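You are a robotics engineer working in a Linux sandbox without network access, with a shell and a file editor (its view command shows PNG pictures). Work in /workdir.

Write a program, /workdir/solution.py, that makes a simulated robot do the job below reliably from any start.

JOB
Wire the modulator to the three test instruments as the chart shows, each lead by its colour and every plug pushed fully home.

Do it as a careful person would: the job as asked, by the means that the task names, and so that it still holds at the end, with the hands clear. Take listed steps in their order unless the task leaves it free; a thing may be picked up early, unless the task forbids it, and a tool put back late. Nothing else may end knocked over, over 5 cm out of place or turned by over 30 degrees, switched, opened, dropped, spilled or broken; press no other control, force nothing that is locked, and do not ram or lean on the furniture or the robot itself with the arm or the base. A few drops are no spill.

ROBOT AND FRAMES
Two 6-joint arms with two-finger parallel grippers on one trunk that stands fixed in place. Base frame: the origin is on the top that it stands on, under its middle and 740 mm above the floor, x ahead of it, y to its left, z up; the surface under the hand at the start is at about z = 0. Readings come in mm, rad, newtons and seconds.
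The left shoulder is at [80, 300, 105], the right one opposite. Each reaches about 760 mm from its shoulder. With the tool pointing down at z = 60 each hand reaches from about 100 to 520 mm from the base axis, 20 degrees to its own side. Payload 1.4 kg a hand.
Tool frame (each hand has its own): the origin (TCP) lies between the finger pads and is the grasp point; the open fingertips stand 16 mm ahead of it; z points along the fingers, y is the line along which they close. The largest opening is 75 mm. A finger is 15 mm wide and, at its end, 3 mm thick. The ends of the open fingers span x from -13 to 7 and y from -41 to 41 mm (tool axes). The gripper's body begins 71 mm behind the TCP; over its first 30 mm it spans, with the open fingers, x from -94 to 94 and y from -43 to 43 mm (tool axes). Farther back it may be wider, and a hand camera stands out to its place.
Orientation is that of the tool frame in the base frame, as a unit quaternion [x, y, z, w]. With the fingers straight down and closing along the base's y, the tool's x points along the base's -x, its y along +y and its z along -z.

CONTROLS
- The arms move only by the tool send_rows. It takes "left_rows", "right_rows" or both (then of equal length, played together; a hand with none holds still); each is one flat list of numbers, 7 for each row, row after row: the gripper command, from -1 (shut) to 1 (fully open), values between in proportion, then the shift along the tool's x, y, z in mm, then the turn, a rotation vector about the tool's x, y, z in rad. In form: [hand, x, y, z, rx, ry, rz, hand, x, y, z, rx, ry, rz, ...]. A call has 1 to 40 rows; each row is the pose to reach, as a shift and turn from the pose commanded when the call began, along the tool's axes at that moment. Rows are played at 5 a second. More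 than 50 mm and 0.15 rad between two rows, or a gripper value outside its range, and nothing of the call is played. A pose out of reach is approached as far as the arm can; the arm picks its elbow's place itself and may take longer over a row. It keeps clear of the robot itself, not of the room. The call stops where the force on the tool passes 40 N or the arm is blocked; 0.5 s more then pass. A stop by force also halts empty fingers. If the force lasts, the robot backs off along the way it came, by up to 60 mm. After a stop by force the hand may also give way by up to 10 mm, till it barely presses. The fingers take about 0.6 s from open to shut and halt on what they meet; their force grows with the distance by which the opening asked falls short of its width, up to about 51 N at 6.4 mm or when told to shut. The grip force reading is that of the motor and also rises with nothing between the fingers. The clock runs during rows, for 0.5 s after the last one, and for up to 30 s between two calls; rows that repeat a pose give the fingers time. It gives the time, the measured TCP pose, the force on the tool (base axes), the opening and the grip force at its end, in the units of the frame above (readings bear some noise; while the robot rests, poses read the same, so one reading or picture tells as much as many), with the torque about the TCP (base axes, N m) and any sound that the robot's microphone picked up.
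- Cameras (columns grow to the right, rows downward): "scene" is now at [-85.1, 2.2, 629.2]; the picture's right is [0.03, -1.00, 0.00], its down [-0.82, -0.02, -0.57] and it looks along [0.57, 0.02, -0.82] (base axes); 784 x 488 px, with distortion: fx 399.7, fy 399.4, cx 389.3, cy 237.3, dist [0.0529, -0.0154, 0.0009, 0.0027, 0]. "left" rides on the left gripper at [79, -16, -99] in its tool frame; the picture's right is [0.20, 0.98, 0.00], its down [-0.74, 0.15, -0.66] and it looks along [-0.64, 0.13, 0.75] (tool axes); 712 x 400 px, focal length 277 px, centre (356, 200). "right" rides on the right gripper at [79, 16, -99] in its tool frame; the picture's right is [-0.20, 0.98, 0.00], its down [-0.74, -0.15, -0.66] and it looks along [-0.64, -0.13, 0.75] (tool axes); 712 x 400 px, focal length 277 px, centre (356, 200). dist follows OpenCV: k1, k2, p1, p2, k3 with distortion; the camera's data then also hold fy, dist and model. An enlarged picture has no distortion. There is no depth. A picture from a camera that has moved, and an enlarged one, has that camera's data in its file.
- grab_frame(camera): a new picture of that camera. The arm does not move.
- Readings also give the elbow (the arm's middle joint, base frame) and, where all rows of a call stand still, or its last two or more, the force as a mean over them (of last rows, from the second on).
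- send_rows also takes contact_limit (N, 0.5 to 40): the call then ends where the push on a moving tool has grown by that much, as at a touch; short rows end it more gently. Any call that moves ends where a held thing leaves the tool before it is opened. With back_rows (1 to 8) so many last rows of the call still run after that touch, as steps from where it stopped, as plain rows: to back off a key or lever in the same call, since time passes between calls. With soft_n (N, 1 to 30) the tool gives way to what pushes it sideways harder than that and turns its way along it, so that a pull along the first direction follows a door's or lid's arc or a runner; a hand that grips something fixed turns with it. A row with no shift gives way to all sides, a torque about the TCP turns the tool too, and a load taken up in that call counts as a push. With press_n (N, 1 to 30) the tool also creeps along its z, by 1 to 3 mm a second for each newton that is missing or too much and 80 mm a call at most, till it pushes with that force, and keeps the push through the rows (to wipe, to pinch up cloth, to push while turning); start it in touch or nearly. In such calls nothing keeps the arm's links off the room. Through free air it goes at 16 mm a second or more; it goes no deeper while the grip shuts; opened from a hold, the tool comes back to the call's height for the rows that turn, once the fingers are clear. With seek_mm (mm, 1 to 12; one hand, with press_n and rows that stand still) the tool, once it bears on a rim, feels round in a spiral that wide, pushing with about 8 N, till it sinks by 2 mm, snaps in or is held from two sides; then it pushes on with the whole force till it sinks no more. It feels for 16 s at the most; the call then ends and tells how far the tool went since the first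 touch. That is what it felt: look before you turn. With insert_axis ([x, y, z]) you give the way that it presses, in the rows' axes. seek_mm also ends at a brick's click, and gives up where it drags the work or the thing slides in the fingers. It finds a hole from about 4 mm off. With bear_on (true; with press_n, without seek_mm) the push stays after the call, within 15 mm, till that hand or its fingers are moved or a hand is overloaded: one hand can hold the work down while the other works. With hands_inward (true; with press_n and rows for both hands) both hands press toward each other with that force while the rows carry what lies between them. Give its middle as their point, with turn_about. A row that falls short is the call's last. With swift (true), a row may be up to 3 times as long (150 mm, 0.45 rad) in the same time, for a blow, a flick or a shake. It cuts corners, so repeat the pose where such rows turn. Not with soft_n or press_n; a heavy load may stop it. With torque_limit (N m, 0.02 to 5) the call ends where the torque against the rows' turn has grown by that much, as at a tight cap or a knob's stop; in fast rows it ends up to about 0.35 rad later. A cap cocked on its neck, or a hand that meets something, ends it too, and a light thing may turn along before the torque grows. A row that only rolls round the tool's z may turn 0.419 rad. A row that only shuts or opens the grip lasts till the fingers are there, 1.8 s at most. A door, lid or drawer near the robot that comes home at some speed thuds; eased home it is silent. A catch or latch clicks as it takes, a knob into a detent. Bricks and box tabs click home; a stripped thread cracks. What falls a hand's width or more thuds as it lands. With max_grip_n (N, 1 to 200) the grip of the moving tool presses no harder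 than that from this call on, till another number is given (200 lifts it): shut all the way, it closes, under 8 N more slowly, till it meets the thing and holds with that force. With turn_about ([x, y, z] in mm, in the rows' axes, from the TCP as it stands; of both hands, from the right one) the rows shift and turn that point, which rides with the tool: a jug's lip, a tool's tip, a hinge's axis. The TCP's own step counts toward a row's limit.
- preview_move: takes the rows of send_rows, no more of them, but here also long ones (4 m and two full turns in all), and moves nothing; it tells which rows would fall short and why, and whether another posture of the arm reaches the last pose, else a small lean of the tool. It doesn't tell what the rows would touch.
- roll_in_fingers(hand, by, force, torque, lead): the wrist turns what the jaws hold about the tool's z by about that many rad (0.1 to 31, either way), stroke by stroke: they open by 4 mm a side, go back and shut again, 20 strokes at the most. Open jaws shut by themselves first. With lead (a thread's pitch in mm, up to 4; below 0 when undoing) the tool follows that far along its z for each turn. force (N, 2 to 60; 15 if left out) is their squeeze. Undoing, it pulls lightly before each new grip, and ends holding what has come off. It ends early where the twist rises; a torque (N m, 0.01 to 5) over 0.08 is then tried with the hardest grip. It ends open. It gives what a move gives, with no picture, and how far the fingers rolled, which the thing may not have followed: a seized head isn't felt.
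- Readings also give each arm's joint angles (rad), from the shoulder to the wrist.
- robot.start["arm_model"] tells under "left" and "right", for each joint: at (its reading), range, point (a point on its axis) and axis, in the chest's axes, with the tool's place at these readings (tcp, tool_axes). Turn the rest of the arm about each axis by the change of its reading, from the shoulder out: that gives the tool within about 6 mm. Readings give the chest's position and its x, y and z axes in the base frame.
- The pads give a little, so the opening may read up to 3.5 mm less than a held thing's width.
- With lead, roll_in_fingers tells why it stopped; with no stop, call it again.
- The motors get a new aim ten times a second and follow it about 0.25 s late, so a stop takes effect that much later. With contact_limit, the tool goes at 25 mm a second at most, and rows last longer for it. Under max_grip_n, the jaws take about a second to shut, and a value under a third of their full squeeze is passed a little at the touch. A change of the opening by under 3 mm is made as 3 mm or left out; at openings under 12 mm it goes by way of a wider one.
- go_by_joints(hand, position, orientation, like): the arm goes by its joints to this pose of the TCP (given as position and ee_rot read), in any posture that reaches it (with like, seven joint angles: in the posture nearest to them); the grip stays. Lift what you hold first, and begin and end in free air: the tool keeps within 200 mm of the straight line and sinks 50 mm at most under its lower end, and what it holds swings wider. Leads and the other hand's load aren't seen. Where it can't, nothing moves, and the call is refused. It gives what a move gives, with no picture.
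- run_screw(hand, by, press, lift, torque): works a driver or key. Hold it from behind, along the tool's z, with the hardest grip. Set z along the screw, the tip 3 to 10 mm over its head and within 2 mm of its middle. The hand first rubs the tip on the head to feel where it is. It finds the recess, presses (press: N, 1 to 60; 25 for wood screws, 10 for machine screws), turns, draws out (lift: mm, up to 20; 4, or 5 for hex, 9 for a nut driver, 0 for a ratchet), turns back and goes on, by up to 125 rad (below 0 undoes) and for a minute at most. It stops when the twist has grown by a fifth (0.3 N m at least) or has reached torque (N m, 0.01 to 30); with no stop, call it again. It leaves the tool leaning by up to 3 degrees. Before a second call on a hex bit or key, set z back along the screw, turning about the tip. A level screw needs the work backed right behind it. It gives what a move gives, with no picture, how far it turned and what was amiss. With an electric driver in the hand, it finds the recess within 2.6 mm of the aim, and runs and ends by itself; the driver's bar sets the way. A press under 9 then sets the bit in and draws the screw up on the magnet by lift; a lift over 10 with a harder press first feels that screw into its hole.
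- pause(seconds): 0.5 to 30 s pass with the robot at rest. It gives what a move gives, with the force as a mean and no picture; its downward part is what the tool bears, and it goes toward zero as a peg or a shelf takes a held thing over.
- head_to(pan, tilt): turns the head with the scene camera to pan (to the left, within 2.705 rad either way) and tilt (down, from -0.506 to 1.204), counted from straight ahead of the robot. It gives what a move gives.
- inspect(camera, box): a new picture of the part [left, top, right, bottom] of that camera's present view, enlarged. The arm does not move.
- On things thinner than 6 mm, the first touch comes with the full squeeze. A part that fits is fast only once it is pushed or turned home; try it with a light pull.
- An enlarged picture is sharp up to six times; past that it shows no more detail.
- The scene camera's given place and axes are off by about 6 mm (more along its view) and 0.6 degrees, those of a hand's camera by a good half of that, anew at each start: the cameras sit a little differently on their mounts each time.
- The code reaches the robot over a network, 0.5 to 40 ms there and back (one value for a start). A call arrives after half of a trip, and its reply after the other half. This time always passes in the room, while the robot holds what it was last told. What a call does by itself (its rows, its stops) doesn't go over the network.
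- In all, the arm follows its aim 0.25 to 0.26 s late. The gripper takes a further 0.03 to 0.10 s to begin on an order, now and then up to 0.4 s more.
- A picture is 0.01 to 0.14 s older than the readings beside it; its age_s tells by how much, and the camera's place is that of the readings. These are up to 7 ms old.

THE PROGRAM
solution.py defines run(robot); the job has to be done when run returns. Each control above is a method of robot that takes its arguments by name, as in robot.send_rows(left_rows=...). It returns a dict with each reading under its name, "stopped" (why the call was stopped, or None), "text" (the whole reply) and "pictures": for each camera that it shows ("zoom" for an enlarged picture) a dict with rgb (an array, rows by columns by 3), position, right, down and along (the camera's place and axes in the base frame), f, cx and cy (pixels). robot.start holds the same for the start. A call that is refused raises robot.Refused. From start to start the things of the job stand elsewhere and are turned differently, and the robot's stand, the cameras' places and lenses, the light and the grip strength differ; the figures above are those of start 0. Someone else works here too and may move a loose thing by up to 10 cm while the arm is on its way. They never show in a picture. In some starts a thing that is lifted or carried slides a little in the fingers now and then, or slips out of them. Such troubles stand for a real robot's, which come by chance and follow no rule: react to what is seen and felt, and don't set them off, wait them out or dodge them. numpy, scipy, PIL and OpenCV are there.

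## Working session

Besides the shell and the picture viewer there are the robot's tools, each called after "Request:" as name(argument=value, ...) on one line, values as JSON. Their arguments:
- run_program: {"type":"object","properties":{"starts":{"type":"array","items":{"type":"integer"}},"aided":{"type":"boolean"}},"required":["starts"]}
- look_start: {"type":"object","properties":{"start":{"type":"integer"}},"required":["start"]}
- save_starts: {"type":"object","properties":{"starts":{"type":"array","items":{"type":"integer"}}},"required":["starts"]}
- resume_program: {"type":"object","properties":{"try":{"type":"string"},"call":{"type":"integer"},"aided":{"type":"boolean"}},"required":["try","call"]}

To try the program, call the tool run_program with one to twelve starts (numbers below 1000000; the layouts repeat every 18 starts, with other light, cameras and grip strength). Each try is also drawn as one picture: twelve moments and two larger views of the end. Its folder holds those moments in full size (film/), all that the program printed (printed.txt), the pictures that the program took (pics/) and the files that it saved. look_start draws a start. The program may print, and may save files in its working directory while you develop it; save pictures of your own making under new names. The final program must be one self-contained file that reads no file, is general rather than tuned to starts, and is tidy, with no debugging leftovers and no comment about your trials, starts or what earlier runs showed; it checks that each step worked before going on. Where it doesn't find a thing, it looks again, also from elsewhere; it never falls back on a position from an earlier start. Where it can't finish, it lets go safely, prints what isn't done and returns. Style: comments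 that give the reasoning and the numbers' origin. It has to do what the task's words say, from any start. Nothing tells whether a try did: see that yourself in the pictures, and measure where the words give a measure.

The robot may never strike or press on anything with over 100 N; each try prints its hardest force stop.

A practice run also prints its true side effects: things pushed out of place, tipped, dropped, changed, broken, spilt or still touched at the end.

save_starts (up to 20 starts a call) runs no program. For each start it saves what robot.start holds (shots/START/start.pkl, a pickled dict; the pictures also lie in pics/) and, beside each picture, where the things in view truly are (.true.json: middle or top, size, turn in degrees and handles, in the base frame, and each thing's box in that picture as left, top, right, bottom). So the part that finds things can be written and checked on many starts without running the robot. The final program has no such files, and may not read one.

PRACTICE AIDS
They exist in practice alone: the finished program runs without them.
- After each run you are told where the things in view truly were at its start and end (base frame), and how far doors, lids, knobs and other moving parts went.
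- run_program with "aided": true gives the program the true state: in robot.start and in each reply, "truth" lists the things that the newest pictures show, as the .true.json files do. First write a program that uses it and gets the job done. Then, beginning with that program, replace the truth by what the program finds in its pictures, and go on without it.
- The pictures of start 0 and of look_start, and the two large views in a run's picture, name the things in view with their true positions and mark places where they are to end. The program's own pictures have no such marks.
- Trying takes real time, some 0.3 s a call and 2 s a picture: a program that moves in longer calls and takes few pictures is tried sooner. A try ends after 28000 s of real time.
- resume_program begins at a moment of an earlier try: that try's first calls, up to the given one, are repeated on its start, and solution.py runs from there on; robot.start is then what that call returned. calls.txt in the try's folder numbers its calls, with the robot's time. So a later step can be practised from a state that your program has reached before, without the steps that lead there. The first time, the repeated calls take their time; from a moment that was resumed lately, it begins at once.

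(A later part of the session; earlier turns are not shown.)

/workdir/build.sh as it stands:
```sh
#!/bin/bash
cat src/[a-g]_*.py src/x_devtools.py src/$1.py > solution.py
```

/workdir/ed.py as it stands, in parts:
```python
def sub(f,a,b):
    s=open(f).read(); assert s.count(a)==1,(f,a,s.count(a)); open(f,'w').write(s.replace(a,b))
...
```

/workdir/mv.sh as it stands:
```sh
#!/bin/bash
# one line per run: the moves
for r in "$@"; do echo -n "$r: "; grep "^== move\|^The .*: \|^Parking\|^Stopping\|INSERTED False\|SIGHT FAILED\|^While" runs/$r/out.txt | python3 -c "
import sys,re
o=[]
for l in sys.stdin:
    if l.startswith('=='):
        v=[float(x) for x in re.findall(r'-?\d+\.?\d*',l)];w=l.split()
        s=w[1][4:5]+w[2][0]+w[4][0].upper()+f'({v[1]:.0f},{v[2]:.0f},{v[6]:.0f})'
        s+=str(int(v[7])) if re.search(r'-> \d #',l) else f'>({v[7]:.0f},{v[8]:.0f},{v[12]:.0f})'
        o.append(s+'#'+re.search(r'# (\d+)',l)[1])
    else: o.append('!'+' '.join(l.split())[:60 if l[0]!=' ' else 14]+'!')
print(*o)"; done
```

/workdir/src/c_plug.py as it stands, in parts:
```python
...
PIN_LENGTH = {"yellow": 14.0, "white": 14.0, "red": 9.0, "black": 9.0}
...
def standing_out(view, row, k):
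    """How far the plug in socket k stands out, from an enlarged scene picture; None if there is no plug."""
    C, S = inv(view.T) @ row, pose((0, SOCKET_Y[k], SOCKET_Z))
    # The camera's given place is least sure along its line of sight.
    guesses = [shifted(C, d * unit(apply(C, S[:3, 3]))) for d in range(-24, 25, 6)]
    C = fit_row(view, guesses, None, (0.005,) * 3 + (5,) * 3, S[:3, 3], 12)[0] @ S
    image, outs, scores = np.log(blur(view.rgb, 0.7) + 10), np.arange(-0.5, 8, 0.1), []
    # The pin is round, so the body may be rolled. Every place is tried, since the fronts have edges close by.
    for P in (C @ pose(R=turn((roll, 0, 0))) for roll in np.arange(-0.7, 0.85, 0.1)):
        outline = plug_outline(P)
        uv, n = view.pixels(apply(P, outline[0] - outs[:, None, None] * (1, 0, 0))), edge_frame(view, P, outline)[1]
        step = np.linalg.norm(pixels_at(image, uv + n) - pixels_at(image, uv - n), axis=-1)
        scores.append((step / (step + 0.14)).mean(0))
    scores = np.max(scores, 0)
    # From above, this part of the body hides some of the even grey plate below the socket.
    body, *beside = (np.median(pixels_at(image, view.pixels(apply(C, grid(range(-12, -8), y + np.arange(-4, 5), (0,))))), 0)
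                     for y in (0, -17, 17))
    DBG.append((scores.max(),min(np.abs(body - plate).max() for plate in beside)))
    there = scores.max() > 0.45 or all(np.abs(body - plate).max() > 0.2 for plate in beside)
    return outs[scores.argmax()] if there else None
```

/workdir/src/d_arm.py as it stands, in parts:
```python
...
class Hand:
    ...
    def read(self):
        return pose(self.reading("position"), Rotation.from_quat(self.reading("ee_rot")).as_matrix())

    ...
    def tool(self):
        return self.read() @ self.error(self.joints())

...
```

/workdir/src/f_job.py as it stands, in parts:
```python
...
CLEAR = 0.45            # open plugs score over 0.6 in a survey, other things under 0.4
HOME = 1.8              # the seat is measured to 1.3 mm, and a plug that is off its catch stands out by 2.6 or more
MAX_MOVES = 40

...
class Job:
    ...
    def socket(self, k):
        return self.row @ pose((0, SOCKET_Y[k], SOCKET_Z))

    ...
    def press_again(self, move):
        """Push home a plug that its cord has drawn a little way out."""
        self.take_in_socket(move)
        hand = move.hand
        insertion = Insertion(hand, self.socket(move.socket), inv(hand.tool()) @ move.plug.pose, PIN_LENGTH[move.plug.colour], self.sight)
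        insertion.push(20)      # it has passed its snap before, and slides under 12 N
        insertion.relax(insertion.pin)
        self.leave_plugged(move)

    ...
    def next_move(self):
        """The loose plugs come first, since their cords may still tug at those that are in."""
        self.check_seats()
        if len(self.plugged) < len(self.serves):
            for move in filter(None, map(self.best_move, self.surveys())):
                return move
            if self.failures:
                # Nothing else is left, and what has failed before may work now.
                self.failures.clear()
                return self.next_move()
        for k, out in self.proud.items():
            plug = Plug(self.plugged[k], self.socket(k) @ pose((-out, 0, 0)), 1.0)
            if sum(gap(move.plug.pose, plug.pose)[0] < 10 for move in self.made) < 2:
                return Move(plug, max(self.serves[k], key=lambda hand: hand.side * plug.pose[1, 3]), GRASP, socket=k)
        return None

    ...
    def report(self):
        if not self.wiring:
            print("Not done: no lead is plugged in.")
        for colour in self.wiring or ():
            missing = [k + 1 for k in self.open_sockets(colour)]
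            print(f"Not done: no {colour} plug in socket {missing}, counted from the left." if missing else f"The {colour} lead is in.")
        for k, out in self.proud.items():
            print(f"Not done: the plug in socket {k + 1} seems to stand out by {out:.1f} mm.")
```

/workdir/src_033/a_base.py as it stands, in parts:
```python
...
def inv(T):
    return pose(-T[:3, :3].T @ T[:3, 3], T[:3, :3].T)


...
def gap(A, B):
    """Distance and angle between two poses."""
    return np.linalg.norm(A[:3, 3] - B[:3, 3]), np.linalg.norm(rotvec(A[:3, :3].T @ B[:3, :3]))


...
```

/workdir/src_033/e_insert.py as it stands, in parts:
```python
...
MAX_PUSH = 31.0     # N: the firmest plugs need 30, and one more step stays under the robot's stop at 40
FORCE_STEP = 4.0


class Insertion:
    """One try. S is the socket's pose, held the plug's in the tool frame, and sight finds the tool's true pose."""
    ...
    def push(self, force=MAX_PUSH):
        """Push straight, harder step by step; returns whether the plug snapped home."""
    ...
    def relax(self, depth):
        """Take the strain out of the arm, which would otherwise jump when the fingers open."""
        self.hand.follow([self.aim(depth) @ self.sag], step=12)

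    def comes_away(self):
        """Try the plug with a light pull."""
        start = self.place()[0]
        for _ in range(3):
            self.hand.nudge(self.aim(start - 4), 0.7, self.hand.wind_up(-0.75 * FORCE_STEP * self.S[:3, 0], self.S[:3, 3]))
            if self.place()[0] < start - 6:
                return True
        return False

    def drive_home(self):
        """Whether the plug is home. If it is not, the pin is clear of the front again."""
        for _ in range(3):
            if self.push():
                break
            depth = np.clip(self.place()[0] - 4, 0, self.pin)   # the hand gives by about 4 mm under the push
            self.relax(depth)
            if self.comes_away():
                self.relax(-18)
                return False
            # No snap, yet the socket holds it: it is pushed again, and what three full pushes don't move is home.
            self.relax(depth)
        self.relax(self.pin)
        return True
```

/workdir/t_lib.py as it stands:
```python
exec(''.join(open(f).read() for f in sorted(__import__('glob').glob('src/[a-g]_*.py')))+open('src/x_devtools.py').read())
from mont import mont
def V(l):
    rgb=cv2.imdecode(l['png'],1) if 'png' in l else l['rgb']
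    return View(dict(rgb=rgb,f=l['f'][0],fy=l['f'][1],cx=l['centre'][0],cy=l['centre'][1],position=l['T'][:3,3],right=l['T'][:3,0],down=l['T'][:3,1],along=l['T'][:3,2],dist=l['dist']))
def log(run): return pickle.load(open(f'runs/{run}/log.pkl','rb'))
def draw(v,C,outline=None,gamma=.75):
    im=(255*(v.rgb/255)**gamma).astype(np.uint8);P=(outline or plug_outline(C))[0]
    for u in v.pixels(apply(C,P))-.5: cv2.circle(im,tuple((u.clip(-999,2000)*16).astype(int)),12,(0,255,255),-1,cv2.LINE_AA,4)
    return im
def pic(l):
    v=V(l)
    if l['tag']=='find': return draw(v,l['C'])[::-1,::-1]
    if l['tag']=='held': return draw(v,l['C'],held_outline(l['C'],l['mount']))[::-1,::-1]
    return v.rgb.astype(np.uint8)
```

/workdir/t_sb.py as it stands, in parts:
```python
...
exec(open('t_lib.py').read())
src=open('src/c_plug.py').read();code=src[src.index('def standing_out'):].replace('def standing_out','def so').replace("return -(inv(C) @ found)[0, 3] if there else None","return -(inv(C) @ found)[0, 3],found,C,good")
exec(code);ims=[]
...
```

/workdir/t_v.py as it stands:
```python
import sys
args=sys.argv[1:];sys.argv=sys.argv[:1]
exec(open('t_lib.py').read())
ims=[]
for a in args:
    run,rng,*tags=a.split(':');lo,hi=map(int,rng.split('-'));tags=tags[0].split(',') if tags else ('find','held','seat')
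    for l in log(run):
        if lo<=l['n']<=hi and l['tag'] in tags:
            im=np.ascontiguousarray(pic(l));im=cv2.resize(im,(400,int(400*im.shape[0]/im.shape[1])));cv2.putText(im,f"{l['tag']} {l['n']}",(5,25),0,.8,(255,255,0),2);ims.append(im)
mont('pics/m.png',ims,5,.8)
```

```bash
cd /workdir; python - <<'E'
exec(open('ed.py').read())
sub('src/c_plug.py','''    DBG.append((scores.max(),min(np.abs(body - plate).max() for plate in beside)))
    there = scores.max() > 0.45 or''','''    # An empty socket scores up to 0.44, and a plug from 0.5.
    there = scores.max() > 0.5 or''')
sub(J,'''HOME = 1.8              # the seat is measured to 1.3 mm, and a plug that is off its catch stands out by 2.6 or more
''','''HOME = 0.8              # by how much a plug that is fully home may seem to stand out
CAUGHT = 2.0            # a plug has about 1.5 mm of play behind its catch; off it, it stands out by 2.6 or more
''')
sub(J,'''        insertion = Insertion(hand, self.socket(move.socket), inv(hand.tool()) @ move.plug.pose, PIN_LENGTH[move.plug.colour], self.sight)
        insertion.push(20)      # it has passed its snap before, and slides under 12 N
        insertion.relax(insertion.pin)
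''','''        Insertion(hand, self.socket(move.socket), inv(hand.tool()) @ move.plug.pose, PIN_LENGTH[move.plug.colour], self.sight).seat()
''')
sub(J,'''            if sum(gap(move.plug.pose, plug.pose)[0] < 10 for move in self.made) < 2:
''','''            if sum(gap(move.plug.pose, plug.pose)[0] < 10 for move in self.made) < (3 if out > CAUGHT else 1):
''')
sub(J,'''            print(f"Not done: the plug in socket {k + 1} seems to stand out by {out:.1f} mm.")''',
'''            print(f"{'Not done' if out > CAUGHT else 'In doubt'}: the plug in socket {k + 1} seems to stand out by {out:.1f} mm.")''')
sub('src/e_insert.py','''    def comes_away(self):''','''    def seat(self):
        """The snap comes up to 2 mm before the end, and the rest of the way takes up to 12 N."""
        self.push(SEATING_PUSH)
        self.relax(self.pin)

    def comes_away(self):''')
sub('src/e_insert.py','''            self.relax(depth)
        self.relax(self.pin)
        return True''','''            self.relax(depth)
        self.seat()
        return True''')
sub('src/e_insert.py','''FORCE_STEP = 4.0
''','''SEATING_PUSH = 19.0
FORCE_STEP = 4.0
''')
E
grep -n "keep('seat'" src/x_dev.py; grep -n "stopped" runs/034_start102/replies.txt runs/034_start138/replies.txt | cut -c1-600; grep -B22 -A3 "out of reach" runs/034_start102/out.txt | cut -c1-200
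```

```text
49:    if r is None or abs(r)>.8 or len(D['job'].plugged)==8: keep('seat',view,row=row,k=k,stage=str(D['job'].readings['t']),out=r)
runs/034_start102/replies.txt:490:#490 send_rows {'left_rows': (3, [-1.0, -13.1, -3.76, 2.92, 0.0, -0.05, -0.02])} :: t: 515.5 | left_position: [318.2, 181.6, 50.5] | left_ee_rot: [-0.007, 0.938, 0.002, 0.348] | left_contact_force: [0.0, -0.5, -0.3] | left_moment: [0.09, 0.24, -0.04] | left_grip_width: 12.8 | left_grasp_force: 52.7 | left_joint angles: [0.579, -0.307, 0.0, 2.489, 0.34, 1.944, 0.471] | stops so far: 1, the hardest at 41 N | stopped in row 3 (left hand): the force on the tool passed its limit at 41 N (the readings are from after the stop); the commanded pose is now the measured 
runs/034_start138/replies.txt:558:#558 send_rows {'right_rows': (4, [-1.0, 0.0, 0.0, 0.0, 0.0, 0.0, 0.0])} :: t: 618.2 | right_position: [134.4, 44.1, 33.8] | right_ee_rot: [-0.55, 0.751, 0.21, 0.298] | right_contact_force: [1.3, 1.5, -1.0] | right_mean force: [0.08, -1.97, 7.25] | right_moment: [0.04, 0.01, 0.01] | right_grip_width: 12.9 | right_grasp_force: 52.9 | right_joint angles: [1.395, -0.058, 0.0, 2.402, 0.058, 1.672, 0.093] | heard: thud | stops so far: 1, the hardest at 40 N | stopped in row 1 (right hand): the force on the tool passed its limit at 40 N (the readings are from after 
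loose y[ 305. -294.]/-40/0.96 w[ 291. -176.]/8/0.98 r[237. -65.]/80/0.96 r[ 256. -534.]/-74/0.85 b[ 294. -493.]/-54/0.97 b[155. -47.]/90/0.86 # 260
  cpu 2.0 # 267
== move white 0.98 right [ 291.  -176.4    7. ] [0.  0.  7.7] -> [ 285.  -101.3    7. ] [  0.    0.  -17.8] grasp [-23.    0.   13.1] [180.   34.4 180. ] # 267 t 296.0
   find [-1.5  1.2 -1.4] [-0.2  1.2  0.1] 0.92 # 269
   find [-1.6  0.4 -0.4] [-0.2  0.  -0.2] 0.92 # 271
   picked [-3.1  1.7 -1.5] [ 0.   0.  -0.1] 12.8 [2.  1.7 0.7]
     open [276.6 -97.9  20.8] [179.9  34.2 162.1] F [ 0.5 -0.3  0.4] # 278
seats 3:-0.2 2:-0.2
loose y[ 305. -294.]/-40/0.95 w[ 291. -101.]/31/0.98 r[237. -64.]/80/0.97 r[ 256. -534.]/-74/0.86 b[ 294. -493.]/-54/0.98 b[154. -46.]/90/0.84 # 284
  cpu 1.8 # 290
== move yellow 0.95 right [ 305.  -293.9    7. ] [  0.    0.  -39.9] -> [ 285.5 -226.3    7. ] [  0.    0.  -53.8] grasp [-23.    0.   13.1] [180.   34.4 180. ] # 290 t 320.9
   find [-2.5 -4.  -2.3] [-0.5  0.5 -0.8] 0.93 # 292
   find [-1.8 -0.3 -0.6] [-0.1  0.2 -0.1] 0.92 # 294
   picked [-4.3 -4.  -2.7] [ 0.   0.  -0.8] 12.8 [-1.2 -1.4  0.3]
     open [ 279.8 -219.3   21.5] [179.9  34.3 126. ] F [-0.2  0.4  0.9] # 301
seats 3:-0.2 2:-0.2
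loose y[ 294. -232.]/-19/1.00 w[ 292. -102.]/36/0.99 r[237. -64.]/81/0.98 r[ 256. -534.]/-74/0.85 b[ 291. -485.]/-59/0.98 b[147. -46.]/75/0.93 # 307
  cpu 1.5 # 308
== move yellow 1.0 left [ 294.3 -231.7    7. ] [  0.    0.  -18.9] -> 0 # 308 t 345.3
   find [-4.9  1.1  2.5] [-0.6  1.5 -0.4] 0.85 # 310
   find [ 0.3 -1.7  0.7] [ 0.  -0.1  0.3] 0.77 # 312
   picked [-4.6 -0.6  3.6] [ 0.  0. -0.] 12.8 [ 1.  -4.7  2.3]
The yellow plug: out of reach
     open [ 275.1 -226.5   22.1] [-179.8   40.4  161.5] F [-0.9 -0.8  2.1] # 320
seats 3:-0.2 2:-0.2
loose y[ 292. -233.]/-16/1.00 w[ 295. -103.]/41/0.96 r[237. -64.]/81/0.98 r[ 256. -534.]/-74/0.85 b[ 289. -480.]/-59/0.97 b[143. -49.]/68/0.96 # 326
```

```bash
cd /workdir; grep -A10 "# 551 t" runs/034_start138/out.txt | cut -c1-220; grep -E "^#(55[4-9]|56[0-5]) " runs/034_start138/replies.txt | sed 's/right_joint angles[^|]*|//; s/right_ee_rot[^|]*|//;s/right_//g' | cut -c1-330; grep -B30 -A2 "INSERTED False" runs/034_start102/out.txt | cut -c1-130; python t_v.py 034_start138:551-585:find
```

```text
== move black 0.96 right [153.3  32.6   7. ] [ 0.   0.  71.2] -> 5 # 551 t 601.9
   find [8.9 3.5 1. ] [ 0.1 -2.2  0.8] 0.57 # 553
   find [-4.1  1.4  1.8] [-0.4  3.2 -0.5] 0.69 # 555
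   picked [4.7 4.8 2.9] [0.  0.  0.3] 12.9 [ 1.7  0.6 -0.7]
The black plug: the arm does not get to its place
     open [145.5  21.7  24.8] [-179.6   40.1 -108. ] F [ -1.7 -11.3  18.5] # 565
seats 3:0.3 2:-0.0 8:-0.1 1:-0.1 0:0.4 4:-0.1 7:-0.1
loose b[155.  37.]/67/1.00 # 576
  cpu 1.2 # 577
== move black 1.0 right [155.3  37.1   7. ] [ 0.   0.  67.1] -> 5 # 577 t 637.9
   find [8.6 4.  1.1] [ 0.3 -2.1  1.7] 0.72 # 579
#554 send_rows {'rows': (6, [-0.2, 18.36, 3.85, 37.52, -0.01, 0.0, -0.01])} :: t: 614.5 | position: [135.2, 42.2, 39.5] |  contact_force: [-0.1, -0.3, 1.8] | moment: [-0.05, 0.0, -0.04] | grip_width: 29.7 | grasp_force: 0.2 | joint angles: [1.382, -0.058, 0.0, 2.354, 0.138, 1.653, 0.091]
#555 inspect {'camera': 'right', 'box': [278, 107, 433, 194]} :: 4.59 times; it has an f, cx and cy of its own
#556 send_rows {'rows': (2, [-0.39, 8.22, 2.27, 2.49, 0.0, -0.01, 0.0])} :: t: 616.5 | position: [132.9, 39.3, 32.0] |  contact_force: [0.1, 1.4, 0.7] | moment: [-0.05, -0.01, 0.02] | grip_width: 23.0 | grasp_force: 1.1 | joint angles: [1.389, -0.061, 0.0, 2.4, 0.084, 1.658, 0.093]
#557 send_rows {'rows': (2, [-0.39, 3.89, 0.99, 2.82, -0.0, 0.01, 0.0])} :: t: 617.4 | position: [131.7, 40.2, 29.6] |  contact_force: [-0.3, -0.6, 2.9] | moment: [-0.06, -0.02, 0.03] | grip_width: 23.0 | grasp_force: 1.1 | joint angles: [1.393, -0.052, 0.0, 2.403, 0.073, 1.658, 0.098]
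#558 send_rows {'rows': (4, [-1.0, 0.0, 0.0, 0.0, 0.0, 0.0, 0.0])} :: t: 618.2 | position: [134.4, 44.1, 33.8] |  contact_force: [1.3, 1.5, -1.0] | mean force: [0.08, -1.97, 7.25] | moment: [0.04, 0.01, 0.01] | grip_width: 12.9 | grasp_force: 52.9 |  heard: thud | stops so far: 1, the hardest at 40 N | stopped in row 1 (right ha
#559 pause {'seconds': 0.5} :: t: 619.2 | left_position: [277.3, 364.9, 371.0] | left_ee_rot: [-0.131, 0.838, 0.074, 0.524] | left_contact_force: [-0.4, 0.5, -1.2] | left_mean force: [0.09, -0.04, -0.05] | left_moment: [0.01, -0.02, 0.02] | left_grip_width: 25.8 | left_grasp_force: 0.1 | left_joint angles: [-0.29, -0.606, 0.0, 1
#560 send_rows {'rows': (4, [-1.0, 0.0, 0.0, 0.0, 0.0, 0.0, 0.0])} :: t: 620.5 | position: [134.3, 44.1, 33.8] |  contact_force: [1.7, 0.6, -0.7] | mean force: [0.99, 0.95, -0.21] | moment: [-0.01, 0.02, 0.02] | grip_width: 12.9 | grasp_force: 53.2 |  stops so far: 1, the hardest at 40 N
#561 preview_move {'rows': (14, [-1.0, 18.87, -0.42, -31.33, 0.0, 0.0, -0.0])} :: every row is in reach
#562 send_rows {'rows': (5, [-1.0, 18.96, 0.46, -31.07, 0.0, 0.0, 0.0])} :: t: 622.0 | position: [128.9, 18.6, 49.6] |  contact_force: [3.5, 4.7, 0.3] | moment: [-0.04, 0.05, 0.04] | grip_width: 12.9 | grasp_force: 52.7 |  stops so far: 1, the hardest at 40 N
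#563 send_rows {'rows': (20, [-1.0, 19.35, -156.66, -38.75, 0.55, 0.51, 1.14])} :: t: 626.6 | position: [267.2, -49.8, 61.9] |  contact_force: [0.9, 6.0, -0.6] | moment: [0.0, -0.03, 0.16] | grip_width: 12.9 | grasp_force: 53.0 |  stops so far: 1, the hardest at 40 N
#564 send_rows {'rows': (20, [-1.0, 128.56, 114.92, 0.73, -0.53, -0.48, -1.15])} :: t: 631.1 | position: [131.6, 36.7, 38.2] |  contact_force: [1.8, 0.1, 1.9] | moment: [0.0, 0.02, -0.03] | grip_width: 12.9 | grasp_force: 53.3 |  stops so far: 1, the hardest at 40 N
#565 send_rows {'rows': (3, [-1.0, 5.02, 0.54, 8.64, -0.0, -0.01, -0.0])} :: t: 632.2 | position: [131.9, 36.8, 32.1] |  contact_force: [-1.7, -11.3, 18.5] | moment: [-0.1, 0.01, 0.03] | grip_width: 12.9 | grasp_force: 53.5 |  stops so far: 1, the hardest at 40 N
seats 3:-0.1 2:-0.1
loose y[ 194. -135.]/-4/1.00 w[229.  70.]/41/0.96 r[237. -64.]/81/0.97 r[ 256. -534.]/-74/0.85 b[ 286. -468.]/-56/0.96 b[122. -40.
  cpu 1.3 # 452
== move yellow 1.0 left [ 193.6 -134.7    7. ] [ 0.   0.  -4.3] -> 0 # 452 t 468.1
   find [-2.6  0.1  3.6] [17.6  2.1 -0.7] 0.73 # 454
   find [ 0.9 -0.4 -1.5] [ 0.5 -2.5 -0.3] 0.74 # 456
   picked [-1.8  0.6  2. ] [ 0.   0.  -1.8] 14.2 [-0.7 -4.1  1.6]
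   held [ 8.1 -0.   7.5] [0.1 2.7 0.1] 0.49 # 463
   measured NONE
   held [-2.   0.1 -1.7] [12.7  1.2  0.2] 0.71 # 465
   measured [-2.   0.1 -1.7] [0.  1.2 0. ] True
     sight [-19.7  -2.3   1.7] [-1.   0.8 -0.6] F [-0.7 -0.5 -0.7] # 467
     sight [-11.4   0.7  -0.7] [-0.2 -0.   0. ] F [-2.3  0.8 -0.7] # 469
     sight [-5.8  0.8  0.3] [0.1 0.3 0.2] F [-2.1  1.  -1. ] # 471
     sight [-4.9  0.2 -0.2] [0.1 0.2 0.1] F [ 2.9 -1.3  1.4] # 473
     sight [-3.6 -0.3 -0.6] [ 0.1 -0.   0. ] F [-2.7  0.5 -1.1] # 475
     sight [0.7 0.3 1.6] [-0.  -0.5  0.1] F [ 1.  -2.8  1.5] # 477
     sight [ 2.8 -0.1  0.1] [ 0.2  0.6 -0.3] F [-4.5  1.6  1.4] # 479
     sight [ 3.5 -0.2 -0.4] [-0.1  0.3 -0.3] F [-7.1  0.   4. ] # 481
     sight [ 4.2 -0.4 -1.9] [ 0.4  1.  -0.4] F [-7.4  2.5  4.3] # 483
     push [ 4.2 -0.4 -1.9] [ 0.4  1.  -0.4] F [-7.4  2.5  4.3] # 483
     push [ 5.   0.3 -1. ] [ 0.3  0.2 -0. ] F [-7.4 -2.   4.8] # 484
     push [ 8.2  0.2 -0.6] [-0.  -0.7  0.2] F [-12.6   2.2   3. ] # 485
     push [ 9.5  0.3 -0. ] [ 0.1 -0.3  0.2] F [-18.4   2.1   1.8] # 486
     push [10.2  0.7  0.6] [ 0.1 -0.1  0. ] F [-21.4   0.7   3.2] # 487
     push [11.4  0.6  0.5] [ 0.1 -0.1  0.1] F [-25.9   2.5   8.8] # 488
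     push [12.1  0.9  0.5] [ 0.3 -0.1 -0. ] F [-31.    0.7   9.5] # 489
     pushed False [ 8.1  0.2 -2.6] [ 0.2  1.2 -0.6] F [-1.4  0.2  3. ] # 491
     push [ 7.5 -2.  -1.3] [ 0.5 -0.3 -0.7] F [ 5.7 -1.7 -3.2] # 492
     comes away True [ 0.8 -0.3 -0.8] [ 0.1  0.6 -0.5] F [ 2.8 -1.3  0.1] # 493
     INSERTED False [-10.5  -2.    4.3] [ 0.3 -1.6 -0.7] F [2.  0.2 0.7] # 494
   held [-2.  0. -1.] [ 2.2 -2.  -0.2] 0.63 # 496
   measured [-2.  0. -1.] [ 0. -2.  0.] True
```

View /workdir/pics/m.png

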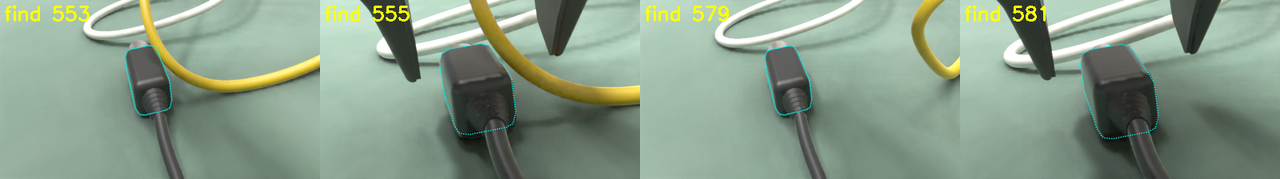

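```bash
cd /workdir; ./build.sh x_dev; echo "HOME=-1" >> solution.py; python -c "import ast;ast.parse(open('solution.py').read())"
```

```text
(no output)
```

Request:
run_program(starts=[107,109,113,114,115,116])

```text
start 107: the program ran to its end; ended at 662 s after 670 calls; force stops 0; side effects: none; picture: runs/035_start107/film.png
truly, at the start (base frame, mm): yellow lead middle [252.0, 41.0, 3.0]; yellow plug middle [247.0, 276.0, 7.0], turned -13.0 degrees; yellow plug middle [301.0, -190.0, 7.0], turned -157.0 degrees; white lead middle [251.0, 32.0, 4.0]; white plug middle [333.0, 252.0, 7.0], turned -25.0 degrees; white plug middle [224.0, -191.0, 7.0], turned -159.0 degrees; red lead middle [371.0, -55.0, 3.0]; red plug middle [387.0, 177.0, 7.0], turned -19.0 degrees; red plug middle [393.0, -287.0, 7.0], turned -159.0 degrees; black lead middle [227.0, -36.0, 3.0]; black plug middle [216.0, 196.0, 7.0], turned -14.0 degrees; black plug middle [280.0, -264.0, 7.0], turned -157.0 degrees; reject tray middle [395.0, 415.0, 14.0], turned -90.0 degrees; capacitor holder middle [280.0, 450.0, 6.0], turned -90.0 degrees; slotted guard middle [328.0, 600.0, 95.0], turned -90.0 degrees; regulator board middle [328.0, 600.0, 79.0], turned -90.0 degrees
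truly, at the end (base frame, mm): yellow lead middle [319.0, 131.0, 20.0]; yellow plug middle [438.0, 232.0, 40.0], turned -90.0 degrees; yellow plug middle [438.0, 53.0, 40.0], turned -90.0 degrees; white lead middle [314.0, 140.0, 18.0]; white plug middle [438.0, 176.0, 40.0], turned -90.0 degrees; white plug middle [438.0, 95.0, 40.0], turned -90.0 degrees; red lead middle [318.0, -81.0, 19.0]; red plug middle [436.0, 11.0, 40.0], turned -90.0 degrees; red plug middle [436.0, -153.0, 40.0], turned -90.0 degrees; black lead middle [321.0, -136.0, 18.0]; black plug middle [436.0, -31.0, 40.0], turned -90.0 degrees; black plug middle [436.0, -234.0, 40.0], turned -89.0 degrees; red thumb nut middle [328.0, 542.0, 110.0], turned -90.0 degrees; spacer sleeve middle [328.0, 542.0, 85.0], turned -90.0 degrees; new capacitor middle [280.0, 450.0, 29.0], turned -90.0 degrees; slotted guard middle [328.0, 600.0, 95.0], turned -90.0 degrees
8 0

start 109: the program ran to its end; ended at 788 s after 822 calls; force stops 0; side effects: none; picture: runs/035_start109/film.png
truly, at the start (base frame, mm): yellow lead middle [305.0, 103.0, 3.0]; yellow plug middle [332.0, 337.0, 7.0], turned -22.0 degrees; yellow plug middle [317.0, -131.0, 7.0], turned -162.0 degrees; white lead middle [175.0, 120.0, 3.0]; white plug middle [197.0, 354.0, 7.0], turned -21.0 degrees; white plug middle [191.0, -114.0, 7.0], turned -161.0 degrees; red lead middle [345.0, 10.0, 3.0]; red plug middle [361.0, 243.0, 7.0], turned -19.0 degrees; red plug middle [366.0, -221.0, 7.0], turned -159.0 degrees; black lead middle [230.0, 41.0, 3.0]; black plug middle [232.0, 273.0, 7.0], turned -16.0 degrees; black plug middle [265.0, -189.0, 7.0], turned -156.0 degrees; reject tray middle [395.0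, 465.0, 14.0], turned -90.0 degrees; capacitor holder middle [280.0, 500.0, 6.0], turned -90.0 degrees; red thumb nut middle [328.0, 592.0, 110.0], turned -90.0 degrees; spacer sleeve middle [328.0, 592.0, 85.0], turned -90.0 degrees
truly, at the end (base frame, mm): yellow lead middle [318.0, 186.0, 18.0]; yellow plug middle [438.0, 282.0, 40.0], turned -90.0 degrees; yellow plug middle [438.0, 103.0, 40.0], turned -90.0 degrees; white lead middle [313.0, 190.0, 20.0]; white plug middle [438.0, 226.0, 40.0], turned -90.0 degrees; white plug middle [438.0, 145.0, 40.0], turned -90.0 degrees; red lead middle [319.0, -6.0, 25.0]; red plug middle [436.0, -103.0, 40.0], turned -90.0 degrees; red plug middle [436.0, 61.0, 40.0], turned -91.0 degrees; black lead middle [330.0, -100.0, 19.0]; black plug middle [436.0, 19.0, 40.0], turned -91.0 degrees; black plug middle [436.0, -184.0, 40.0], turned -90.0 degrees; red thumb nut middle [328.0, 592.0, 110.0], turned -90.0 degrees; new capacitor middle [280.0, 500.0, 29.0], turned -90.0 degrees; spacer sleeve middle [328.0, 592.0, 85.0], turned -90.0 degrees; capacitor holder middle [280.0, 500.0, 6.0], turned -90.0 degrees
8 0

start 113: the program ran to its end; ended at 755 s after 765 calls; force stops 0; side effects: none; picture: runs/035_start113/film.png
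truly, at the start (base frame, mm): yellow lead middle [286.0, 85.0, 4.0]; yellow plug middle [258.0, 319.0, 7.0], turned -2.0 degrees; yellow plug middle [368.0, -131.0, 7.0], turned -139.0 degrees; white lead middle [159.0, 15.0, 3.0]; white plug middle [190.0, 248.0, 7.0], turned -23.0 degrees; white plug middle [167.0, -220.0, 7.0], turned -163.0 degrees; red lead middle [310.0, 0.0, 3.0]; red plug middle [298.0, 232.0, 7.0], turned -10.0 degrees; red plug middle [357.0, -224.0, 7.0], turned -147.0 degrees; black lead middle [220.0, -17.0, 3.0]; black plug middle [238.0, 215.0, 7.0], turned -20.0 degrees; black plug middle [238.0, -248.0, 7.0], turned -160.0 degrees; reject tray middle [345.0, 415.0, 14.0], turned -90.0 degrees; red thumb nut middle [278.0, 542.0, 110.0], turned -90.0 degrees; spacer sleeve middle [278.0, 542.0, 85.0], turned -90.0 degrees; charger middle [310.0, 600.0, 56.0], turned -90.0 degrees
truly, at the end (base frame, mm): yellow lead middle [268.0, 135.0, 18.0]; yellow plug middle [388.0, 232.0, 40.0], turned -90.0 degrees; yellow plug middle [388.0, 53.0, 40.0], turned -90.0 degrees; white lead middle [264.0, 131.0, 20.0]; white plug middle [388.0, 176.0, 40.0], turned -90.0 degrees; white plug middle [388.0, 95.0, 40.0], turned -90.0 degrees; red lead middle [267.0, -71.0, 19.0]; red plug middle [386.0, 11.0, 40.0], turned -90.0 degrees; red plug middle [386.0, -153.0, 40.0], turned -90.0 degrees; black lead middle [271.0, -135.0, 18.0]; black plug middle [386.0, -31.0, 40.0], turned -90.0 degrees; black plug middle [386.0, -234.0, 40.0], turned -90.0 degrees; red thumb nut middle [278.0, 542.0, 110.0], turned -90.0 degrees; spacer sleeve middle [278.0, 542.0, 85.0], turned -90.0 degrees; new capacitor middle [230.0, 450.0, 29.0], turned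 -90.0 degrees; slotted guard middle [278.0, 600.0, 95.0], turned -90.0 degrees
8 0

start 114: the program ran to its end; ended at 765 s after 737 calls; force stops 0; side effects: none; picture: runs/035_start114/film.png
truly, at the start (base frame, mm): yellow lead middle [308.0, 100.0, 3.0]; yellow plug middle [316.0, 334.0, 7.0], turned -19.0 degrees; yellow plug middle [336.0, -135.0, 7.0], turned -164.0 degrees; white lead middle [147.0, 107.0, 3.0]; white plug middle [213.0, 333.0, 7.0], turned -31.0 degrees; white plug middle [119.0, -126.0, 7.0], turned -172.0 degrees; red lead middle [287.0, -2.0, 3.0]; red plug middle [281.0, 225.0, 7.0], turned -26.0 degrees; red plug middle [356.0, -225.0, 7.0], turned -152.0 degrees; black lead middle [225.0, -50.0, 3.0]; black plug middle [207.0, 182.0, 7.0], turned -11.0 degrees; black plug middle [279.0, -276.0, 7.0], turned -151.0 degrees; reject tray middle [345.0, 465.0, 14.0], turned -90.0 degrees; new capacitor middle [230.0, 500.0, 29.0], turned -90.0 degrees; capacitor holder middle [230.0, 500.0, 6.0], turned -90.0 degrees; red thumb nut middle [278.0, 592.0, 110.0], turned -90.0 degrees
truly, at the end (base frame, mm): yellow lead middle [269.0, 182.0, 18.0]; yellow plug middle [388.0, 282.0, 40.0], turned -90.0 degrees; yellow plug middle [388.0, 103.0, 40.0], turned -90.0 degrees; white lead middle [263.0, 188.0, 19.0]; white plug middle [388.0, 226.0, 40.0], turned -90.0 degrees; white plug middle [388.0, 145.0, 40.0], turned -90.0 degrees; red lead middle [267.0, -22.0, 19.0]; red plug middle [386.0, 61.0, 40.0], turned -90.0 degrees; red plug middle [386.0, -103.0, 40.0], turned -90.0 degrees; black lead middle [271.0, -86.0, 18.0]; black plug middle [386.0, 19.0, 40.0], turned -90.0 degrees; black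 plug middle [386.0, -184.0, 40.0], turned -90.0 degrees; red thumb nut middle [278.0, 592.0, 110.0], turned -90.0 degrees; spacer sleeve middle [278.0, 592.0, 85.0], turned -90.0 degrees; new capacitor middle [230.0, 500.0, 29.0], turned -90.0 degrees; reject tray middle [345.0, 465.0, 14.0], turned -90.0 degrees
8 1

start 115: the program ran to its end; ended at 1060 s after 1026 calls; force stops 0; side effects: none; picture: runs/035_start115/film.png
truly, at the start (base frame, mm): yellow lead middle [303.0, -104.0, 3.0]; yellow plug middle [343.0, 128.0, 7.0], turned -25.0 degrees; yellow plug middle [301.0, -339.0, 7.0], turned -165.0 degrees; white lead middle [160.0, -91.0, 4.0]; white plug middle [160.0, 143.0, 7.0], turned -18.0 degrees; white plug middle [195.0, -322.0, 7.0], turned -154.0 degrees; red lead middle [315.0, 74.0, 3.0]; red plug middle [360.0, 302.0, 7.0], turned -26.0 degrees; red plug middle [307.0, -159.0, 7.0], turned -166.0 degrees; black lead middle [168.0, 59.0, 3.0]; black plug middle [231.0, 280.0, 7.0], turned -29.0 degrees; black plug middle [136.0, -161.0, 7.0], turned -158.0 degrees; reject tray middle [345.0, 415.0, 14.0], turned -90.0 degrees; charger middle [310.0, 600.0, 56.0], turned -90.0 degrees; wiring chart middle [600.0, -17.0, 133.0], turned -91.0 degrees; charger leaflet middle [584.0, 600.0, 133.0], turned -90.0 degrees
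truly, at the end (base frame, mm): yellow lead middle [287.0, 180.0, 25.0]; yellow plug middle [388.0, 53.0, 40.0], turned -90.0 degrees; yellow plug middle [388.0, 232.0, 40.0], turned -90.0 degrees; white lead middle [331.0, 119.0, 19.0]; white plug middle [388.0, 176.0, 40.0], turned -90.0 degrees; white plug middle [388.0, 95.0, 40.0], turned -90.0 degrees; red lead middle [267.0, -71.0, 17.0]; red plug middle [386.0, 11.0, 40.0], turned -90.0 degrees; red plug middle [386.0, -153.0, 40.0], turned -90.0 degrees; black lead middle [364.0, -100.0, 52.0]; black plug middle [386.0, -234.0, 40.0], turned -90.0 degrees; black plug middle [386.0, -31.0, 40.0], turned -90.0 degrees; red thumb nut middle [278.0, 542.0, 110.0], turned -90.0 degrees; spacer sleeve middle [278.0, 542.0, 85.0], turned -90.0 degrees; new capacitor middle [230.0, 450.0, 29.0], turned -90.0 degrees; slotted guard middle [278.0, 600.0, 95.0], turned -90.0 degrees
8 0

start 116: the program ran to its end; ended at 828 s after 779 calls; force stops 0; side effects: none; picture: runs/035_start116/film.png
truly, at the start (base frame, mm): yellow lead middle [247.0, -13.0, 4.0]; yellow plug middle [271.0, 210.0, 7.0], turned -37.0 degrees; yellow plug middle [272.0, -248.0, 7.0], turned -170.0 degrees; white lead middle [153.0, -8.0, 3.0]; white plug middle [182.0, 225.0, 7.0], turned -22.0 degrees; white plug middle [162.0, -243.0, 7.0], turned -163.0 degrees; red lead middle [282.0, 51.0, 4.0]; red plug middle [253.0, 280.0, 7.0], turned -12.0 degrees; red plug middle [344.0, -173.0, 7.0], turned -150.0 degrees; black lead middle [257.0, -16.0, 3.0]; black plug middle [324.0, 207.0, 7.0], turned -31.0 degrees; black plug middle [222.0, -246.0, 7.0], turned -173.0 degrees; reject tray middle [345.0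, 415.0, 14.0], turned -90.0 degrees; red thumb nut middle [278.0, 542.0, 110.0], turned -90.0 degrees; spacer sleeve middle [278.0, 542.0, 85.0], turned -90.0 degrees; slotted guard middle [278.0, 600.0, 95.0], turned -90.0 degrees
truly, at the end (base frame, mm): yellow lead middle [282.0, 122.0, 18.0]; yellow plug middle [388.0, 53.0, 40.0], turned -90.0 degrees; yellow plug middle [388.0, 232.0, 40.0], turned -90.0 degrees; white lead middle [266.0, 140.0, 23.0]; white plug middle [388.0, 95.0, 40.0], turned -90.0 degrees; white plug middle [388.0, 176.0, 40.0], turned -90.0 degrees; red lead middle [268.0, -84.0, 17.0]; red plug middle [386.0, 11.0, 40.0], turned -90.0 degrees; red plug middle [386.0, -153.0, 40.0], turned -90.0 degrees; black lead middle [274.0, -145.0, 17.0]; black plug middle [386.0, -31.0, 40.0], turned -90.0 degrees; black plug middle [386.0, -234.0, 40.0], turned -90.0 degrees; red thumb nut middle [278.0, 542.0, 110.0], turned -90.0 degrees; spacer sleeve middle [278.0, 542.0, 85.0], turned -90.0 degrees; new capacitor middle [230.0, 450.0, 29.0], turned -90.0 degrees; slotted guard middle [278.0, 600.0, 95.0], turned -90.0 degrees
8 0
```

```bash
cd /workdir; for r in runs/035_*; do echo ${r#runs/} $(grep -c "^== move" $r/out.txt) $(grep "^The .*:\|^On the\|INSERTED False\|SIGHT F" $r/out.txt | cut -c1-70); grep "^seats" $r/out.txt | grep " .*:.*:.*:.*:.*:.*:.*:.*:" | sed -n '1p;$p'; done; cat runs/035_*/out.txt | grep "pushed False" | python -c "
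import sys,re,numpy as np
F=[-float(re.findall(r'-?\d+\.?\d*',l)[6]) for l in sys.stdin];print(len(F),np.percentile(F,[0,5,50,95,100]))"; ./mv.sh 035_start115 035_start114
```

```text
035_start107 17
seats 1:0.2 3:-0.1 2:-0.0 0:0.2 4:-0.1 8:0.2 7:-0.1 5:-0.5
seats 1:0.2 3:-0.1 2:0.1 0:0.2 4:-0.1 8:0.5 7:0.2 5:-0.3
035_start109 20 INSERTED False [-18. -2.4 -0.4] [ 0.1 0.7 -0.6] F [3.1 0.7 0.
seats 0:-0.0 1:0.1 2:0.1 3:-0.2 5:1.6 7:-0.0 8:0.2 4:-0.5
seats 0:-0.0 1:0.2 2:0.1 3:0.2 5:1.6 7:-0.1 8:0.3 4:-0.3
035_start113 19 INSERTED False [-18.7 -2.6 -0. ] [ 0.2 0.9 -0.7] F [ 2.1 -2.1
seats 3:-0.2 1:0.1 2:-0.1 0:-0.1 4:-0.3 5:-0.1 8:0.3 7:-0.2
seats 3:-0.2 1:-0.0 2:-0.1 0:-0.2 4:-0.2 5:-0.1 8:0.2 7:-0.2
035_start114 19 The white plug: out of reach
seats 0:0.8 1:1.0 2:0.4 3:-0.3 4:-0.3 5:-0.3 8:-0.0 7:-0.5
seats 0:-0.2 1:-0.0 2:0.1 3:-0.0 4:-0.1 5:0.2 8:-0.0 7:-0.1
035_start115 26
seats 3:0.2 1:0.4 2:-0.1 0:-0.2 4:0.5 5:-0.2 7:-0.2 8:0.2
seats 3:0.3 1:-0.0 2:-0.0 0:-0.3 4:-0.2 5:-0.0 7:-0.1 8:0.2
035_start116 20
seats 3:0.2 2:0.1 0:-0.2 1:-0.2 4:-0.2 5:-0.0 7:0.2 8:0.1
seats 3:-0.2 2:-0.0 0:-0.1 1:-0.1 4:-0.2 5:-0.0 7:-0.0 8:0.3
99 [-1.6  19.09 21.4  26.21 34.1 ]
035_start115: TrR(304,-160,-75)>(187,-486,-91)#61 CbR(129,-7,64)>(228,-326,107)#119 yR(342,133,67)3#140 CwL(180,65,-80)>(211,334,-96)#194 wL(230,389,69)1#234 yR(296,-354,-70)>(308,-277,-72)#303 CbR(238,35,132)>(269,-67,108)#326 bR(163,-47,112)8#343 wL(173,-117,-109)2#384 CyL(216,-51,-106)>(230,34,-99)#434 CyL(194,-26,-88)>(190,54,-86)#458 yL(257,-154,-58)0#478 rR(308,-19,30)4#525 bL(314,-192,-71)5#593 rR(206,-368,-88)7#649 bL(303,146,-177)>(210,199,126)#719 bL(209,209,145)>(170,174,108)#752 bR(164,189,154)8#775 yL(386,55,-0)3#815 wL(386,178,-0)1#842 wL(386,97,-0)2#868 yL(387,234,-0)0#894 rL(385,13,-0)4#920 bR(385,-29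,-0)5#946 rR(385,-151,-0)7#972 bR(384,-232,-0)8#999
035_start114: TrR(352,-231,-60)>(326,-444,-76)#46 TbR(274,-281,-57)>(306,-424,-60)#74 yL(310,328,72)0#99 wL(208,327,60)1#164 !The white plug: out of reach! wL(209,328,60)1#201 wL(115,-123,-97)2#254 yL(333,-130,-75)3#298 rR(291,27,87)4#341 bR(217,39,82)5#389 bR(299,-385,-64)8#432 rR(315,-344,-65)7#475 yL(379,277,0)0#523 wL(379,221,0)1#550 wL(380,140,0)2#576 yL(380,98,0)3#602 rL(381,56,0)4#630 bL(381,14,0)5#656 bR(381,-189,0)8#683 rR(381,-108,0)7#710
```

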